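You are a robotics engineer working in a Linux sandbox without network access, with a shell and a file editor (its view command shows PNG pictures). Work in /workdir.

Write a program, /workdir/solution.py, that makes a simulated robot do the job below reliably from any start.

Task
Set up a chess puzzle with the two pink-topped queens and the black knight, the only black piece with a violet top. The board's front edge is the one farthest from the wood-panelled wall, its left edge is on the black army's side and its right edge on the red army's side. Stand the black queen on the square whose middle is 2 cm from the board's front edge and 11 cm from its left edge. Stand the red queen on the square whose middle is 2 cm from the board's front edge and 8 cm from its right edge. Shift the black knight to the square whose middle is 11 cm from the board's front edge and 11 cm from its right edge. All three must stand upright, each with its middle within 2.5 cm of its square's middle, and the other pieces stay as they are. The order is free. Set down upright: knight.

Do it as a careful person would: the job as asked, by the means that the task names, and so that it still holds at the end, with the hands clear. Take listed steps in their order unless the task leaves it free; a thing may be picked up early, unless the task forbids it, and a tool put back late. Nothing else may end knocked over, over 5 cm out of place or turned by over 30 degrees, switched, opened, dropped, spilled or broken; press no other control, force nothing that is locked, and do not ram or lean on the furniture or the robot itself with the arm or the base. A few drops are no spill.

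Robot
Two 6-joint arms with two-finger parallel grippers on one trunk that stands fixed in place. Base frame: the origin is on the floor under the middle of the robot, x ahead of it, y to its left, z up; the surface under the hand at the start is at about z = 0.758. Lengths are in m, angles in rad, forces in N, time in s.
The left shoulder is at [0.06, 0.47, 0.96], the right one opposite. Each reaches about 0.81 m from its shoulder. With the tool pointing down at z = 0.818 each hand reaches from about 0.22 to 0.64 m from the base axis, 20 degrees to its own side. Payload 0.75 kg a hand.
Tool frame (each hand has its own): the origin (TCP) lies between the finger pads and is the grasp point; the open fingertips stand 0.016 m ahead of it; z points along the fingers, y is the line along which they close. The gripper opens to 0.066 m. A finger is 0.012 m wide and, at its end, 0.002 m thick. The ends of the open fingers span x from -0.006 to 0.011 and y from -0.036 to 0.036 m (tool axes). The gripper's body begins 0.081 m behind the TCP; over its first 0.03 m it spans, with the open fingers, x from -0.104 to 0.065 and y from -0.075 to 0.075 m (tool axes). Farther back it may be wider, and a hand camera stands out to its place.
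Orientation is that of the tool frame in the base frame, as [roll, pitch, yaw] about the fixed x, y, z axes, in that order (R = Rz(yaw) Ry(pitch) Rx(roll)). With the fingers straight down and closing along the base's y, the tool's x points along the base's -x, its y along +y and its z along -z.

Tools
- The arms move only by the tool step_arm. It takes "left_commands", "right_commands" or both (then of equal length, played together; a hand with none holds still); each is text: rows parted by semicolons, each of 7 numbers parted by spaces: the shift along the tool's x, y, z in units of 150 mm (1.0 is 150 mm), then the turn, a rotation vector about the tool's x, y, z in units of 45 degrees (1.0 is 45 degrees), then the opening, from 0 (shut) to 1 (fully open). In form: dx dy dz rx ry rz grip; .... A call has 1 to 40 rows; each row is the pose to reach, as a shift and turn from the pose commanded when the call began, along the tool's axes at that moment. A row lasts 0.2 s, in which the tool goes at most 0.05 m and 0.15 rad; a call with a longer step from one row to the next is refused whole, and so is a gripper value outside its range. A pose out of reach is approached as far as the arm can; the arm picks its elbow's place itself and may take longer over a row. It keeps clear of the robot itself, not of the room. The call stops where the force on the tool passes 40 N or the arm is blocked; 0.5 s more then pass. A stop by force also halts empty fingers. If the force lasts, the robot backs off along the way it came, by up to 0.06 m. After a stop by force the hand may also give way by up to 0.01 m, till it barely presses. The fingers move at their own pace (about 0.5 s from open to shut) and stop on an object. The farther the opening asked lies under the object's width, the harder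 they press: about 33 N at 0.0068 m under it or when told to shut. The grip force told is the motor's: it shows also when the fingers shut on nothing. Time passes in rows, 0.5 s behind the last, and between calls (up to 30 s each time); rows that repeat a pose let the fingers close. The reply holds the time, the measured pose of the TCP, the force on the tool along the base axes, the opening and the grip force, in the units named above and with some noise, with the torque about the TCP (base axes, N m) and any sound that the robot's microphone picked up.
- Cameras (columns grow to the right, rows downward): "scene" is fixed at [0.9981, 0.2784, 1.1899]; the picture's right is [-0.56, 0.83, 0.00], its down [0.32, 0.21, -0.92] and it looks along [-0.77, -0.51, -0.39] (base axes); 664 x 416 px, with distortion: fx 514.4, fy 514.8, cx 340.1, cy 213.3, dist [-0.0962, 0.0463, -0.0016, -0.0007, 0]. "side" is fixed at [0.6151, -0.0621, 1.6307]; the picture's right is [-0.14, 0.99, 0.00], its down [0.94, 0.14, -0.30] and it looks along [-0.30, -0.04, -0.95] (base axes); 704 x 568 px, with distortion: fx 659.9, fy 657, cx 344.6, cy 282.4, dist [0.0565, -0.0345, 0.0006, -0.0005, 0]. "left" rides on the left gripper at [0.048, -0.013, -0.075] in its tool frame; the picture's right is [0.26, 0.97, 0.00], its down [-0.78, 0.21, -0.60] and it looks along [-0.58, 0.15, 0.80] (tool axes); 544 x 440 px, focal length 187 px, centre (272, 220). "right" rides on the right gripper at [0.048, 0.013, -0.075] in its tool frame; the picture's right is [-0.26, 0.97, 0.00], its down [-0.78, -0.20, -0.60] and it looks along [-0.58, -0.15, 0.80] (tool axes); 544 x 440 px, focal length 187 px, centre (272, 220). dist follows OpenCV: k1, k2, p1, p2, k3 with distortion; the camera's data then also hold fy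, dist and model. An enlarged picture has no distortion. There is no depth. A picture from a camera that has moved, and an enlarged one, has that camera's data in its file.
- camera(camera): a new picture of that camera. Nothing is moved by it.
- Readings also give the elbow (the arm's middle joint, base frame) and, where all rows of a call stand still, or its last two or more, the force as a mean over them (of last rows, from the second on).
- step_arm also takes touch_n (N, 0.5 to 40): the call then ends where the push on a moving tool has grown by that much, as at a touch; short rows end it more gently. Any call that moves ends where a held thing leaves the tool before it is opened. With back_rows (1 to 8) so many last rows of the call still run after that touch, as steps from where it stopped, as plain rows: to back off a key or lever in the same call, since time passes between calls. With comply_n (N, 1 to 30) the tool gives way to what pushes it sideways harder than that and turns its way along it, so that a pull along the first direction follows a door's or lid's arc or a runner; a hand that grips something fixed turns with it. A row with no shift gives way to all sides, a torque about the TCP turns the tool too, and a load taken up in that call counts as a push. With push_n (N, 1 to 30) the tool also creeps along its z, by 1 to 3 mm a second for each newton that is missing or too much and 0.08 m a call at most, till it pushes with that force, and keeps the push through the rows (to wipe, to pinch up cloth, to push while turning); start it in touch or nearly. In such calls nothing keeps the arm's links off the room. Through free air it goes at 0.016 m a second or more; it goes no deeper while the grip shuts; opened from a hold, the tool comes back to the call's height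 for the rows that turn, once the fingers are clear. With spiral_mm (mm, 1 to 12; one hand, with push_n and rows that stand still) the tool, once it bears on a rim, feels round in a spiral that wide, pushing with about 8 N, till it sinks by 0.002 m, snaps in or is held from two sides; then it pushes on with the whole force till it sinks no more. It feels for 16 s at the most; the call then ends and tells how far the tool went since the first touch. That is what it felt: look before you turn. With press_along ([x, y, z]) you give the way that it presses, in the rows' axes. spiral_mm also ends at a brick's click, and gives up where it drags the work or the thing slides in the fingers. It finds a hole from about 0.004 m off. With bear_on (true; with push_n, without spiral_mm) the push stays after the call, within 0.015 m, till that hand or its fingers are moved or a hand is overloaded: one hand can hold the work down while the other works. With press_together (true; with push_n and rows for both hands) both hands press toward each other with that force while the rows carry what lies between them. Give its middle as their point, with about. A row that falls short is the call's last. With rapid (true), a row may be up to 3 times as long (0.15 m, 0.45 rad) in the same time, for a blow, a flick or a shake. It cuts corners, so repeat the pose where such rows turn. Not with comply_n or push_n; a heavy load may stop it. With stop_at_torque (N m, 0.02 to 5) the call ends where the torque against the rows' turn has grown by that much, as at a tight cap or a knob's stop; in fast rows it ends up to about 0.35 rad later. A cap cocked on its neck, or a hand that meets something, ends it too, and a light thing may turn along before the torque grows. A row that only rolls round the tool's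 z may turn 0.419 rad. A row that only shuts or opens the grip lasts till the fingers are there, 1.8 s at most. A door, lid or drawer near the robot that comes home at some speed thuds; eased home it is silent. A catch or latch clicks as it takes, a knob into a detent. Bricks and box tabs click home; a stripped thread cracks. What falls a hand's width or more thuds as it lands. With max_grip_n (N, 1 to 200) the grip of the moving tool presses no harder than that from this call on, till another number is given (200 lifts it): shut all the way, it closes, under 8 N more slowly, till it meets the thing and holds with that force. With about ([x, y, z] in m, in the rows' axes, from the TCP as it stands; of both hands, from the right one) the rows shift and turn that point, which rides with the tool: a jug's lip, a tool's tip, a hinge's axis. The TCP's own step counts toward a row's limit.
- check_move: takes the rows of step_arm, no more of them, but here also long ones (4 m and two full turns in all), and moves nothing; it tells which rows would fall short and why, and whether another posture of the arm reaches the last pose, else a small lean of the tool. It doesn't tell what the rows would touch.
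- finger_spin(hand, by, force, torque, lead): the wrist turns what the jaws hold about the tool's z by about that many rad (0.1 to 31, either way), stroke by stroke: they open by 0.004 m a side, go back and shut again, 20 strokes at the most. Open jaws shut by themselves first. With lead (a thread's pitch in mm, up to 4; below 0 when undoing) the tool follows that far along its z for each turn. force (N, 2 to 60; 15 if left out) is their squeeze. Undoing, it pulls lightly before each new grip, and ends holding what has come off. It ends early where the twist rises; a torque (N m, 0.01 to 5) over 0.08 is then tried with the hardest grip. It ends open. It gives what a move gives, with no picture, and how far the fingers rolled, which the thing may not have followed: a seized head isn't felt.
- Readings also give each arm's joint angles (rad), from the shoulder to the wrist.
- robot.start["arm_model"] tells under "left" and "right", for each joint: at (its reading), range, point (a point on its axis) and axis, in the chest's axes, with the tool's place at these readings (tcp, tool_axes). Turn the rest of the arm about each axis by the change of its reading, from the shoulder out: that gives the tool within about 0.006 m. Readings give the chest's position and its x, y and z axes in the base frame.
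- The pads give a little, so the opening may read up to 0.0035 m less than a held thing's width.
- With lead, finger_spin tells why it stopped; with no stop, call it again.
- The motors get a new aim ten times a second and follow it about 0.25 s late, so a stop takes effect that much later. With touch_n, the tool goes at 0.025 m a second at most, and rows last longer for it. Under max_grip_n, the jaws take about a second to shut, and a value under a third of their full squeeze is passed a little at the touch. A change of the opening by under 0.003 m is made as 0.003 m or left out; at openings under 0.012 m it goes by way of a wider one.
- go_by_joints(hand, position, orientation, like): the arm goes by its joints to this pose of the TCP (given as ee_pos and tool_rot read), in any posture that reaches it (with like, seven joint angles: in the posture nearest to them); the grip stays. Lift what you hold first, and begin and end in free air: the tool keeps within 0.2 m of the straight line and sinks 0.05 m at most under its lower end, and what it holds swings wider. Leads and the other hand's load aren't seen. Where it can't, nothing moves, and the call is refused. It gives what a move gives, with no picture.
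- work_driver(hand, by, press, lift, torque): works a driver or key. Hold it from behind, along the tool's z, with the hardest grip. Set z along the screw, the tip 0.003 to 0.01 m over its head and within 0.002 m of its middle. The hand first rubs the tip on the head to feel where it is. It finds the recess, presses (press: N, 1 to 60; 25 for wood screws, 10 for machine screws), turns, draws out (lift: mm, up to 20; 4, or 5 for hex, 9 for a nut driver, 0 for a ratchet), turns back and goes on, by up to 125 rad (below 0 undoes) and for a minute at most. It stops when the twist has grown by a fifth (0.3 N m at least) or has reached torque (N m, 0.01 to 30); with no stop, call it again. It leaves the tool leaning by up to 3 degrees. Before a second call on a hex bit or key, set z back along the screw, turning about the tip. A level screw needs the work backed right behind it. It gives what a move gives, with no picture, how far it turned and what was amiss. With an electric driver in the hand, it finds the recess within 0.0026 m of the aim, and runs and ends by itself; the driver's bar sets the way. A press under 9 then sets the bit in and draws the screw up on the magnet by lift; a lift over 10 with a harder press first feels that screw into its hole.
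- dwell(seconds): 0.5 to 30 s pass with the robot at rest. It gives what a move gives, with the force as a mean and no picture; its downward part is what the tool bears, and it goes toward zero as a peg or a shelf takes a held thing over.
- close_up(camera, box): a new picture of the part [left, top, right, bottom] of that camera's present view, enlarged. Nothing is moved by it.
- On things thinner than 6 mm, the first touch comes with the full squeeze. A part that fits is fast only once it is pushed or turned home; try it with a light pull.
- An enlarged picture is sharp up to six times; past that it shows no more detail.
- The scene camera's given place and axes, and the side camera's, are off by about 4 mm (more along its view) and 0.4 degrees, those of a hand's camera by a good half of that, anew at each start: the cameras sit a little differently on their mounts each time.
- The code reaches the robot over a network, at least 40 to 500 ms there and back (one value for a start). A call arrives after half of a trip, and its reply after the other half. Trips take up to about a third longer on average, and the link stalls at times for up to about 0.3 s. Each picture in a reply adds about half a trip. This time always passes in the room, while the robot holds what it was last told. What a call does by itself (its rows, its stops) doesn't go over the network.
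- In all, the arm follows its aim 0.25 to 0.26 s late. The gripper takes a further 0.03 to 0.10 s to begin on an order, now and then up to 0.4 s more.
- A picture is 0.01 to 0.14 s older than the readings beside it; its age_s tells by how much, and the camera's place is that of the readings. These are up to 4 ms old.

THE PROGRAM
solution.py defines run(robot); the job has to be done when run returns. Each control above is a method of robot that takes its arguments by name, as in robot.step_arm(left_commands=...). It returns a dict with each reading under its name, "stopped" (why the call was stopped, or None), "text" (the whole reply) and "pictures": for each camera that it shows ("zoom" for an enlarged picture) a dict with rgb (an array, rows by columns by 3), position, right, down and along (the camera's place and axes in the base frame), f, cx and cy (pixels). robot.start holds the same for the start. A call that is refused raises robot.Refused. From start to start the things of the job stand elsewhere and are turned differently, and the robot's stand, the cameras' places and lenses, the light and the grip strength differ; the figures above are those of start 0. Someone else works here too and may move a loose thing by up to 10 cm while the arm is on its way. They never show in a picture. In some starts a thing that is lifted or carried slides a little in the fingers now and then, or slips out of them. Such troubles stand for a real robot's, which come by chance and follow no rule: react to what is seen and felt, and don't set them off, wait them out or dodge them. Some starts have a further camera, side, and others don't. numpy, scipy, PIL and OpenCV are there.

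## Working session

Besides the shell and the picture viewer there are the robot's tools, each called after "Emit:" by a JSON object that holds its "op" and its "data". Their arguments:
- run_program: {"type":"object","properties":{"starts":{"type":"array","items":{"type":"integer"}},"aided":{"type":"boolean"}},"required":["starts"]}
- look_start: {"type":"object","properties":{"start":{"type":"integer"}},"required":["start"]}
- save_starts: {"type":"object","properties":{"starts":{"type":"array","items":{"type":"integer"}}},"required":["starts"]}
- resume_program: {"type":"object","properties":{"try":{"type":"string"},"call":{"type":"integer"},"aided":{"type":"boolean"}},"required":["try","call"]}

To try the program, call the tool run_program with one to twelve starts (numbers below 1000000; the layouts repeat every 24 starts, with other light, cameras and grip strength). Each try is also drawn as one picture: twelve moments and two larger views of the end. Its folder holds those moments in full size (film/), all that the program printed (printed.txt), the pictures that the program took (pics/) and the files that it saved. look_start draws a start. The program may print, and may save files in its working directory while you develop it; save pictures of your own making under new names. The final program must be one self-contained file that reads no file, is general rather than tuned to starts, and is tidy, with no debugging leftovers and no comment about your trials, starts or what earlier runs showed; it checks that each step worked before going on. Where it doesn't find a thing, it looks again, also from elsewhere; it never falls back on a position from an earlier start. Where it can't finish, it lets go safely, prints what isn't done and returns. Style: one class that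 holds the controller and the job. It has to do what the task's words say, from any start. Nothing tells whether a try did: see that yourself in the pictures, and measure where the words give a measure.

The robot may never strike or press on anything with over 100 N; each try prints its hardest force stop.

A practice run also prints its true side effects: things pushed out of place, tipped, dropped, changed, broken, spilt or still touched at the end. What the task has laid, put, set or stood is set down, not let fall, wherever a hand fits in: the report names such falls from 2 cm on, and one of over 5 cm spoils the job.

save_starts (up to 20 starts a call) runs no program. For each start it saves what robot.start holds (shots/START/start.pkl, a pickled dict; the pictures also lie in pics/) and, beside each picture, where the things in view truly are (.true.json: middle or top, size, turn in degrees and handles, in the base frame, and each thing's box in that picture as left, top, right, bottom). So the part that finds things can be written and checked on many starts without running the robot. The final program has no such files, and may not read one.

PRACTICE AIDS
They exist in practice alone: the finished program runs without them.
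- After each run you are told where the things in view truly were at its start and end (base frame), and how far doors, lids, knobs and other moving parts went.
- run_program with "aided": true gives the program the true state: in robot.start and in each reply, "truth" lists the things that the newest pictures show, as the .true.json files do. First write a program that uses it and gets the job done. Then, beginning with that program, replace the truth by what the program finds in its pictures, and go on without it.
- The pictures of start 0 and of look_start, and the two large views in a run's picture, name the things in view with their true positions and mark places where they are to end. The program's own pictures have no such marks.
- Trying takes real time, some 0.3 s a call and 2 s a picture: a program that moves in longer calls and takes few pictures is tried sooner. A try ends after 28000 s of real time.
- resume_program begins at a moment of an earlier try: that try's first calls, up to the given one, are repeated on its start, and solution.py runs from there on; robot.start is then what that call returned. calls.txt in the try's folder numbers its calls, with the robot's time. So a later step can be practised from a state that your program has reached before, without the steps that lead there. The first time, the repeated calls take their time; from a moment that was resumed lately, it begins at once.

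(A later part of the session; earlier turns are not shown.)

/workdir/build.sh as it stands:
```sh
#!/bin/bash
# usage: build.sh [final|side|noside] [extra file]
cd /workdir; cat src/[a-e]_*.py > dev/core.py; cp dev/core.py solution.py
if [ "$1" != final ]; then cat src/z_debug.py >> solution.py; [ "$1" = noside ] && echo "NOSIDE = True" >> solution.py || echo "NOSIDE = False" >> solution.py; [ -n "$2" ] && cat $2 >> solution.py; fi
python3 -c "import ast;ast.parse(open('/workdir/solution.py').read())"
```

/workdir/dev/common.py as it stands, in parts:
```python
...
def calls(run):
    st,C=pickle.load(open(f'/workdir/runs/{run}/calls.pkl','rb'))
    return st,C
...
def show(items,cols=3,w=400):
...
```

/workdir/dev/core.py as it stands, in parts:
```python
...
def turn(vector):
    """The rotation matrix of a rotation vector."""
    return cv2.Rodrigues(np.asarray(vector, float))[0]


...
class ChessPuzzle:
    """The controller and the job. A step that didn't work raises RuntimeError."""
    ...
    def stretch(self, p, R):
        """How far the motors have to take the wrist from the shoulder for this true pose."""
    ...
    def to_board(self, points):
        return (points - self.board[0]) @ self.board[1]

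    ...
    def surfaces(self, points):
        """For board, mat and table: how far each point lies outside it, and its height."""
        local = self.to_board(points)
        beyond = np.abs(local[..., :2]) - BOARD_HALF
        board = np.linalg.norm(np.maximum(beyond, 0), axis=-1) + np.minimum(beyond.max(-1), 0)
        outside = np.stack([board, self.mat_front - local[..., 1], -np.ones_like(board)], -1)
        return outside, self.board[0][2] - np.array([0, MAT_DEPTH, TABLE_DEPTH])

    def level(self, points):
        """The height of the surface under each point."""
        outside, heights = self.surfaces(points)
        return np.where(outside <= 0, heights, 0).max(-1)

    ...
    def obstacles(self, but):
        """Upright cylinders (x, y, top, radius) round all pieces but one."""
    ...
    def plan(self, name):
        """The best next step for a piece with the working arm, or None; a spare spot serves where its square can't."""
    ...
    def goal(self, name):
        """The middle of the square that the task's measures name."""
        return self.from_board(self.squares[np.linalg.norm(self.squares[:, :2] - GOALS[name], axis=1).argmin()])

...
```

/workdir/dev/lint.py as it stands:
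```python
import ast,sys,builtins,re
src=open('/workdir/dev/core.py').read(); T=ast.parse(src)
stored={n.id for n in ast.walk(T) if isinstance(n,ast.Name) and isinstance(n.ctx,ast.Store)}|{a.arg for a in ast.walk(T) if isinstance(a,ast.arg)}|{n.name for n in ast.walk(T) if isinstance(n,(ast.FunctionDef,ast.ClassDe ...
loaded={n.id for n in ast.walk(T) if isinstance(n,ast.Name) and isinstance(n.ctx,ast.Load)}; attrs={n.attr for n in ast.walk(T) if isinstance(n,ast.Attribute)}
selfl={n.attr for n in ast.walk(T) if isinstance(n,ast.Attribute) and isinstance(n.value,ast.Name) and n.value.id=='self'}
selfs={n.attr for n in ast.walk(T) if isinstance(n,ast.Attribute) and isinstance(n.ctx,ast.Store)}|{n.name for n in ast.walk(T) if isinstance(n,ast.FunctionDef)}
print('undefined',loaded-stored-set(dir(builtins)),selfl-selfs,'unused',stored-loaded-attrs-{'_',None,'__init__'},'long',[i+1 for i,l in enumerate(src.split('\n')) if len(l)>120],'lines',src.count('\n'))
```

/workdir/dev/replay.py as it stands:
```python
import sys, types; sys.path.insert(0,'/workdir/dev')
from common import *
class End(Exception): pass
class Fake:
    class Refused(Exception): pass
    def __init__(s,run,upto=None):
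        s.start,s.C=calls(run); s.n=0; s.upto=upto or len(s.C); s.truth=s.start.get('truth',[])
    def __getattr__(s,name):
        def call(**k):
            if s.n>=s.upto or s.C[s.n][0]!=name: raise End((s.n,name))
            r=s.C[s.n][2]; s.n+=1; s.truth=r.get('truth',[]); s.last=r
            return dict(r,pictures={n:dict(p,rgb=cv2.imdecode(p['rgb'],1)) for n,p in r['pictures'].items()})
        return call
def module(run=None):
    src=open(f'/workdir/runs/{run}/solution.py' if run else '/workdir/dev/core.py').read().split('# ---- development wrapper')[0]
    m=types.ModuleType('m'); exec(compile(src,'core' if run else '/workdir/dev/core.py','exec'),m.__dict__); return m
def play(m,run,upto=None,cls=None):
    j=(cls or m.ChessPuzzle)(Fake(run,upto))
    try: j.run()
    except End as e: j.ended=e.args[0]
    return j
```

```bash
cd /workdir && awk '$1>=76 && $1<=88' runs/021_start7/log.txt | cut -c1-170; cat dev/common.py | head -40; sed -n '76,88p' runs/021_start7/calls.txt | cut -c1-100
```

```text
76 move  [ 610.8 -194.5  845.2] hd 68 lean 18 str 580 err [ 0.1 -0.8  1.5] gap 66.0 
77 register  right [-0.4  0.4 -0.6] [-0.1 -0.  -0. ] 
77 watch  31 
77 fit_lying  0.16 mid [ 611.  -192.4  789.3] tilt 90.0 | err [-79.   44.6   1.3] true tilt 90 
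77 plan  take [ 610.6 -193.3  800.2] hd 66 lean 18 str 576 put [ 398.  -101.1  763.2] hd -24 lean 18 str 489 cost 3.2 gap 36 (1.6s)
78 move  [ 610.6 -193.3  834.2] hd 66 lean 18 str 579 err [-1.5 -1.5 -3.3] gap 38.0 
79 register  right [ 0.1  0.4 -0.2] [-0.  0. -0.] 
79 watch  31 
79 fit_lying  0.14 mid [ 610.3 -192.3  789.3] tilt 90.0 | err [-79.7  44.7   1.3] true tilt 90 
80 move fine [ 609.4 -193.   829.2] hd 66 lean 18 str 577 err [-0.8  0.7  0.8] gap 35.0 
81 move  [ 609.4 -193.   808.2] hd 66 lean 18 str 575 err [-1.1 -0.7 -0.9] gap 35.0 
82 register  right [-0.2 -0.3  0.6] [-0.   0.  -0.1] 
82 watch  31 
82 fit_lying  0.14 mid [ 609.6 -191.4  789.3] tilt 90.0 | err [-80.4  45.6   1.3] true tilt 90 
83 move  [ 609.5 -192.4  800.2] hd 66 lean 18 str 575 err [ 0.5 -0.5 -0. ] gap 35.0 
84 set_opening  gap 0.0 
84 advance RAISED the fingers did not close on the piece
85 move  [ 610.5 -192.4  841.9] hd 66 lean 18 str 579 err [-0.6  0.1  0.4] gap 0.0 
86 move  [ 609.9 -192.4  882.1] hd 67 lean 18 str 585 err [-0.4 -1.6 -0.6] gap 0.0 
86 let_go   
87 move  [ 279.3 -265.5 1109.8] hd 43 lean 9 str 441 err [-0.3 -2.   0.5] gap 0.0 
import sys, pickle, json, numpy as np, cv2, os
def load(s): return pickle.load(open(f'/workdir/shots/{s}/start.pkl','rb'))
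def truth(s):
    out={}
    for c in ['scene','side','left','right']:
        p=f'/workdir/shots/{s}/pics/000_{c}.true.json'
        if not os.path.exists(p): continue
        for t in json.load(open(p))['things']:
            k=(t['name'],tuple(t.get('centre',t.get('top'))))
            out.setdefault(k,dict(t,cams=[]))['cams'].append(c)
    return list(out.values())
def montage(ims,cols,path,size=None):
    h=max(i.shape[0] for i in ims); w=max(i.shape[1] for i in ims)
    rows=(len(ims)+cols-1)//cols
    M=np.zeros((rows*h,cols*w,3),np.uint8)
    for k,i in enumerate(ims):
        M[k//cols*h:k//cols*h+i.shape[0],k%cols*w:k%cols*w+i.shape[1]]=i
    cv2.imwrite(path,M[...,::-1])
np.set_printoptions(precision=4,suppress=True,linewidth=170)
def proj(c,P):
    v=np.asarray(P,float)-c['position']; z=v@c['along']; x=v@c['right']/z; y=v@c['down']/z
    if 'dist' in c:
        k1,k2,p1,p2,k3=c['dist']; r=x*x+y*y; g=1+k1*r+k2*r*r+k3*r**3
        x,y=x*g+2*p1*x*y+p2*(r+2*x*x),y*g+p1*(r+2*y*y)+2*p2*x*y
    return np.stack([c['cx']+c['f']*x,c['cy']+c.get('fy',c['f'])*y],-1)
def calls(run):
    st,C=pickle.load(open(f'/workdir/runs/{run}/calls.pkl','rb'))
    return st,C
def pic(C,n):
    "picture of 1-based call n (or the next that has one)"
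    while not C[n-1][2]['pictures']: n+=1
    p=list(C[n-1][2]['pictures'].values())[0]
    return dict(p,rgb=cv2.imdecode(p['rgb'],1))
def show(items,cols=3,w=400):
    ims=[]
    for run,ns in items:
        st,C=calls(run)
        for n in ns:
            im=pic(C,n)['rgb']; s=w/im.shape[1]
            im=cv2.resize(im,None,fx=s,fy=s,interpolation=cv2.INTER_AREA); cv2.putText(im,run[4:]+' '+str(n),(4,16),0,0.5,(0,255,255),2); ims.append(im)
76 148.5 s step_arm
77 148.6 s camera
78 152.4 s step_arm
79 152.6 s camera
80 154.4 s step_arm
81 156.7 s step_arm
82 156.9 s camera
83 158.9 s step_arm
84 161.0 s step_arm
85 164.0 s step_arm
86 165.8 s step_arm
87 172.4 s step_arm
88 172.6 s close_up
```

```bash
cd /workdir/dev && tail -3 common.py && python3 -c "
from common import *
show([('021_start7',[53,57,75,77,79,82])])
st,C=calls('021_start7')
for n in range(50,80):
    k=[t for t in C[n-1][2].get('truth',[]) if t['name']=='chess knight' and t['tilt']>40]
    if k: print(n,k[0]['centre'],end=' | ')
"
```

```text
            im=pic(C,n)['rgb']; s=w/im.shape[1]
            im=cv2.resize(im,None,fx=s,fy=s,interpolation=cv2.INTER_AREA); cv2.putText(im,run[4:]+' '+str(n),(4,16),0,0.5,(0,255,255),2); ims.append(im)
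    montage(ims,cols,'/workdir/view/s.png')
50 [0.608, -0.193, 0.788] | 51 [0.608, -0.193, 0.788] | 52 [0.608, -0.193, 0.788] | 53 [0.608, -0.193, 0.788] | 54 [0.608, -0.193, 0.788] | 55 [0.608, -0.193, 0.788] | 56 [0.608, -0.193, 0.788] | 57 [0.608, -0.193, 0.788] | 58 [0.608, -0.193, 0.788] | 59 [0.608, -0.193, 0.788] | 60 [0.608, -0.193, 0.788] | 61 [0.608, -0.193, 0.788] | 62 [0.608, -0.193, 0.788] | 63 [0.608, -0.193, 0.788] | 64 [0.608, -0.193, 0.788] | 65 [0.608, -0.193, 0.788] | 66 [0.608, -0.193, 0.788] | 67 [0.608, -0.193, 0.788] | 68 [0.608, -0.193, 0.788] | 69 [0.608, -0.193, 0.788] | 70 [0.608, -0.193, 0.788] | 71 [0.608, -0.193, 0.788] | 72 [0.608, -0.193, 0.788] | 73 [0.608, -0.193, 0.788] | 74 [0.608, -0.193, 0.788] | 75 [0.608, -0.193, 0.788] | 76 [0.67, -0.226, 0.788] | 77 [0.69, -0.237, 0.788] | 78 [0.69, -0.237, 0.788] | 79 [0.69, -0.237, 0.788] | 
```

View /workdir/view/s.png

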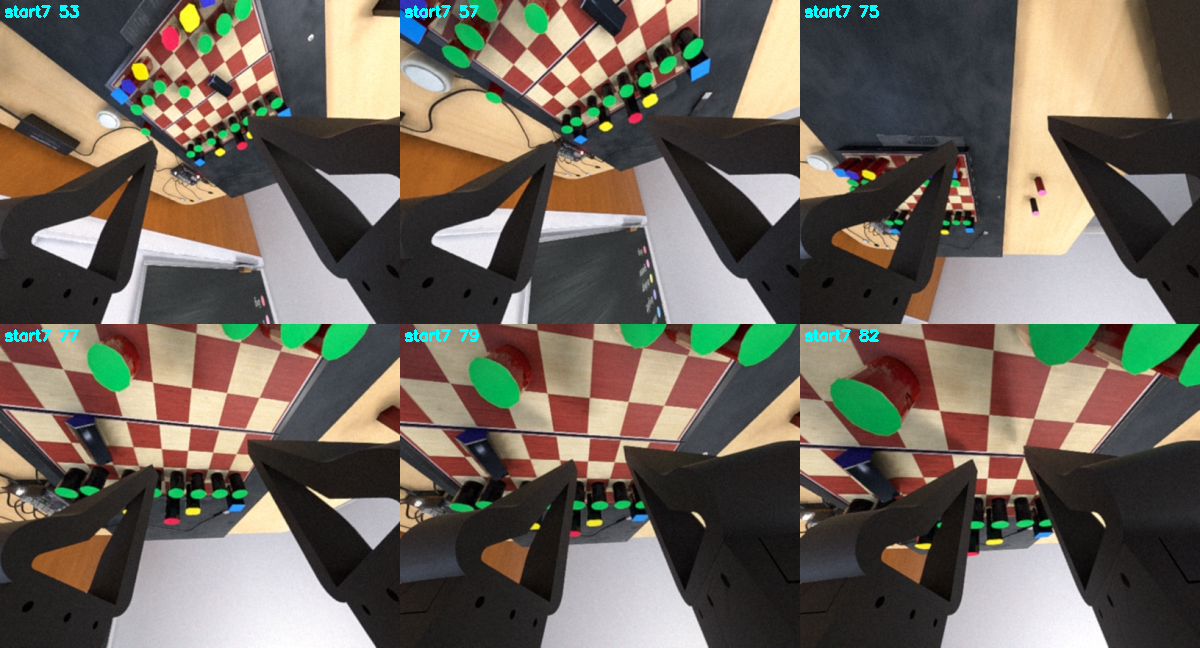

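```bash
cd /workdir/dev && cat > t10.py <<'EOF'
from replay import *
import time
np.set_printoptions(precision=0,suppress=True)
run=sys.argv[1]; N=int(sys.argv[2])
old=module(run); m=module()
class S(old.ChessPuzzle):
    def work(s): raise End((0,'work'))
j0=play(old,run,None,S)
j=m.ChessPuzzle(Fake(run)); j.__dict__.update(j0.__dict__)
rng=np.random.default_rng(1)
for name in sys.argv[3:]:
    piece=j.named[name]; p0,R0=piece.p.copy(),piece.R.copy(); out=[]; cyl=j.obstacles(piece)
    while len(out)<N:
        d=m.turn(rng.uniform(0,6.3)*m.UP)[:,0]*rng.uniform(0.03,0.1); p=p0+d; spin=rng.uniform(0,6.3)
        room=(np.linalg.norm(cyl[:,:2]-p[:2],axis=1)-cyl[:,3]).min()-piece.kind.radius
        if abs(j.level(p)-j.level(p0))>0.003 or room<0.003 or np.abs(j.surfaces(p)[0]).min()<0.012: continue
        piece.p,piece.R=p,m.turn(spin*m.UP)
        j.arm=j.arms['right']; r=j.plan(name); side='R'
        if not r: j.arm=j.arms['left']; r=j.plan(name); side='L'
        direct=r and np.linalg.norm(r.spot-j.goal(name))<0.02
        out.append((side if r else '-')+('' if direct or not r else 's')+('%.0f'%r.cost if r else ''))
        if not r or r.cost>10: print('  ',name,j.to_board(p)*1000,'room %.0f'%(room*1000),out[-1],r and 'lean %.0f str %.0f'%(np.degrees(np.arccos(-r.take[1][2,2])),1000*j.stretch(*r.take)))
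    print(run,name,' '.join(out),flush=True); piece.p,piece.R=p0,R0
EOF
(python3 t10.py 020_start5 40 "black knight" "black queen" > /tmp/a.txt 2>&1 &) ; python3 t10.py 020_start9 40 "black knight" > /tmp/b.txt 2>&1; python3 t10.py 020_start1 30 "black knight" >> /tmp/b.txt 2>&1; sleep 20; cat /tmp/a.txt /tmp/b.txt
```

```text
   black knight [-95. -72.  40.] room 5 - None
020_start5 black knight R4 R4 R3 R3 R3 R3 R3 R3 R3 R6 - R5 R3 R3 R3 R3 R4 R3 R3 R3 R3 R6 R3 R3 R3 R3 R3 R4 R3 R3 R3 R3 R4 R3 R3 R3 R3 R4 R3 R3
020_start5 black queen Ls0 R1 R7 R1 R1 R2 Ls0 R1 Ls0 Ls0 R1 R1 Ls1 R1 R1 Ls0 R1 Ls0 R1 Ls0 Ls0 R1 Ls0 Ls0 Ls0 R1 R1 Ls0 R1 Ls0 Ls0 R1 R1 Ls0 R1 Ls0 R1 R1 Ls0 R1
   black knight [-100.  -68.   40.] room 6 - None
020_start9 black knight R1 R1 R1 R1 R1 R1 R1 R1 R2 R1 R1 R1 R1 R3 R1 R3 R1 R1 R1 R1 R1 R2 - R1 R1 R1 R1 R2 R1 R2 R1 R1 R1 R1 R1 R1 R1 R1 R1 R1
020_start1 black knight R0 R1 R0 R0 R0 R0 R0 R0 R1 R1 R1 R0 R0 R2 R0 R1 R0 R0 R0 R0 R0 R1 R8 R1 R0 R0 R0 R1 R0 R1
```

```bash
cd /workdir && cat > dev/blind.py <<'EOF'
class Blind(ChessPuzzle):
    def board_seen_by(self, name):
        return name not in self.fixed and super().board_seen_by(name)
    def find_board(self):
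        if int(abs(sum(self.robot.start['pictures']['scene']['position'])) * 1e4) % 2: self.fixed = {}
        print('fixed', list(self.fixed))
        super().find_board()
JOB = Blind
EOF
./build.sh side dev/blind.py
```

```text
(no output)
```

Emit:
{"op": "run_program", "data": {"starts": [0,4,5], "aided": true}}

```text
start 0: the program ran to its end; ended at 202 s after 145 calls; force stops 0; side effects: none; picture: runs/022_start0/film.png
truly, at the start (base frame, m): chess knight middle [0.639, -0.147, 0.798], turned -123.0 degrees; chess square e5 top [0.615, -0.213, 0.778], turned -135.0 degrees; chess queen middle [0.494, 0.024, 0.763], turned -170.0 degrees; chess square h4 top [0.577, -0.13, 0.778], turned -135.0 degrees; chess queen middle [0.407, -0.047, 0.763], turned 144.0 degrees; chess square h6 top [0.536, -0.174, 0.778], turned -135.0 degrees; chess rook middle [0.497, -0.217, 0.795], turned -136.0 degrees; chess knight middle [0.516, -0.237, 0.798], turned -105.0 degrees; chess pawn middle [0.519, -0.194, 0.793], turned -143.0 degrees; chess bishop middle [0.535, -0.253, 0.798], turned -49.0 degrees; chess pawn middle [0.535, -0.212, 0.793], turned 175.0 degrees; chess king middle [0.554, -0.273, 0.803], turned -93.0 degrees; chess pawn middle [0.556, -0.231, 0.793], turned -80.0 degrees; chess bishop middle [0.595, -0.314, 0.798], turned -77.0 degrees; chess board middle [0.593, -0.257, 0.769], turned -135.0 degrees; chess pawn middle [0.618, -0.253, 0.793], turned -141.0 degrees
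truly, at the end (base frame, m): chess knight middle [0.618, -0.212, 0.798], turned -91.0 degrees; chess square e5 top [0.615, -0.213, 0.778], turned -135.0 degrees; chess queen middle [0.577, -0.129, 0.801], turned 150.0 degrees; chess square h4 top [0.577, -0.13, 0.778], turned -135.0 degrees; chess queen middle [0.54, -0.17, 0.801], turned 179.0 degrees; chess square h6 top [0.536, -0.174, 0.778], turned -135.0 degrees; chess rook middle [0.497, -0.217, 0.795], turned -136.0 degrees; chess knight middle [0.516, -0.237, 0.798], turned -105.0 degrees; chess pawn middle [0.519, -0.194, 0.793], turned -143.0 degrees; chess bishop middle [0.535, -0.253, 0.798], turned -49.0 degrees; chess pawn middle [0.535, -0.212, 0.793], turned 175.0 degrees; chess king middle [0.554, -0.273, 0.803], turned -93.0 degrees; chess pawn middle [0.556, -0.231, 0.793], turned -80.0 degrees; chess bishop middle [0.595, -0.314, 0.798], turned -77.0 degrees
truly, parts that move: chess board half turns from 0 (shut) to 180 (open) degrees: 0 at the start, 0 to 0 on the way, -0 at the end
fixed ['scene', 'side']

start 4: the program ran to its end; ended at 209 s after 134 calls; force stops 0; side effects: none; picture: runs/022_start4/film.png
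truly, at the start (base frame, m): chess knight middle [0.639, -0.147, 0.798], turned -123.0 degrees; chess square e5 top [0.615, -0.213, 0.778], turned -135.0 degrees; chess queen middle [0.488, 0.042, 0.763], turned -160.0 degrees; chess square h4 top [0.577, -0.13, 0.778], turned -135.0 degrees; chess queen middle [0.365, -0.057, 0.763], turned -174.0 degrees; chess square h6 top [0.536, -0.174, 0.778], turned -135.0 degrees; chess rook middle [0.497, -0.217, 0.795], turned -136.0 degrees; chess knight middle [0.516, -0.237, 0.798], turned -105.0 degrees; chess bishop middle [0.535, -0.253, 0.798], turned -49.0 degrees; chess pawn middle [0.519, -0.194, 0.793], turned -143.0 degrees; chess king middle [0.554, -0.273, 0.803], turned -93.0 degrees; chess pawn middle [0.535, -0.212, 0.793], turned 175.0 degrees; chess pawn middle [0.556, -0.231, 0.793], turned -80.0 degrees; chess bishop middle [0.595, -0.314, 0.798], turned -77.0 degrees; chess pawn middle [0.616, -0.291, 0.793], turned -65.0 degrees; chess pawn middle [0.618, -0.253, 0.793], turned -141.0 degrees
truly, at the end (base frame, m): chess knight middle [0.617, -0.213, 0.798], turned -91.0 degrees; chess square e5 top [0.615, -0.213, 0.778], turned -135.0 degrees; chess queen middle [0.576, -0.13, 0.801], turned 155.0 degrees; chess square h4 top [0.577, -0.13, 0.778], turned -135.0 degrees; chess queen middle [0.541, -0.17, 0.801], turned 179.0 degrees; chess square h6 top [0.536, -0.174, 0.778], turned -135.0 degrees; chess rook middle [0.497, -0.217, 0.795], turned -136.0 degrees; chess knight middle [0.516, -0.237, 0.798], turned -105.0 degrees; chess bishop middle [0.535, -0.253, 0.798], turned -49.0 degrees; chess pawn middle [0.519, -0.194, 0.793], turned -143.0 degrees; chess pawn middle [0.535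, -0.212, 0.793], turned 175.0 degrees; chess king middle [0.554, -0.273, 0.803], turned -93.0 degrees; chess pawn middle [0.556, -0.231, 0.793], turned -80.0 degrees
truly, parts that move: chess board half turns from 0 (shut) to 180 (open) degrees: 0 at the start, 0 to 0 on the way, -0 at the end
fixed []

start 5: the program ran to its end; ended at 198 s after 148 calls; force stops 0; side effects: none; picture: runs/022_start5/film.png
truly, at the start (base frame, m): chess knight middle [0.671, -0.13, 0.798], turned 29.0 degrees; chess square e5 top [0.651, -0.178, 0.778], turned -135.0 degrees; chess queen middle [0.54, 0.059, 0.763], turned 178.0 degrees; chess square h4 top [0.612, -0.095, 0.778], turned -135.0 degrees; chess queen middle [0.43, -0.037, 0.763], turned 65.0 degrees; chess square h6 top [0.572, -0.138, 0.778], turned -135.0 degrees; chess rook middle [0.532, -0.181, 0.795], turned -136.0 degrees; chess knight middle [0.551, -0.202, 0.798], turned -105.0 degrees; chess pawn middle [0.554, -0.159, 0.793], turned -143.0 degrees; chess bishop middle [0.571, -0.217, 0.798], turned -49.0 degrees; chess pawn middle [0.57, -0.176, 0.793], turned 175.0 degrees; chess king middle [0.589, -0.237, 0.803], turned -93.0 degrees; chess pawn middle [0.591, -0.196, 0.793], turned -80.0 degrees; chess bishop middle [0.63, -0.279, 0.798], turned -77.0 degrees; chess board middle [0.628, -0.222, 0.769], turned -135.0 degrees; chess pawn middle [0.653, -0.218, 0.793], turned -141.0 degrees
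truly, at the end (base frame, m): chess knight middle [0.652, -0.176, 0.798], turned -20.0 degrees; chess square e5 top [0.651, -0.178, 0.778], turned -135.0 degrees; chess queen middle [0.611, -0.095, 0.801], turned 149.0 degrees; chess square h4 top [0.612, -0.095, 0.778], turned -135.0 degrees; chess queen middle [0.573, -0.136, 0.801], turned 59.0 degrees; chess square h6 top [0.572, -0.138, 0.778], turned -135.0 degrees; chess rook middle [0.532, -0.181, 0.795], turned -136.0 degrees; chess knight middle [0.551, -0.202, 0.798], turned -105.0 degrees; chess bishop middle [0.571, -0.217, 0.798], turned -49.0 degrees; chess pawn middle [0.554, -0.159, 0.793], turned -143.0 degrees; chess king middle [0.589, -0.237, 0.803], turned -93.0 degrees; chess pawn middle [0.57, -0.176, 0.793], turned 175.0 degrees
truly, parts that move: chess board half turns from 0 (shut) to 180 (open) degrees: 0 at the start, 0 to 0 on the way, 0 at the end
fixed ['scene', 'side']
```

```bash
cd /workdir && ./build.sh final && python3 dev/lint.py && grep -nE "truth|open\(|pickle|_log|runs/|start [0-9]" solution.py; grep -n "print(" solution.py; tail -4 solution.py; md5sum solution.py
```

```text
undefined set() set() unused set() long [] lines 1481
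1453:                    print(f"With the {name}: {trouble}. Looking again.")
1473:            print(f"Giving up: {trouble}.")
1477:            print(f"Not done: the {name} is not seen standing on its square.")


def run(robot):
    ChessPuzzle(robot).run()
22c50b920cfc371b93b01aeb934b24c6  solution.py
```

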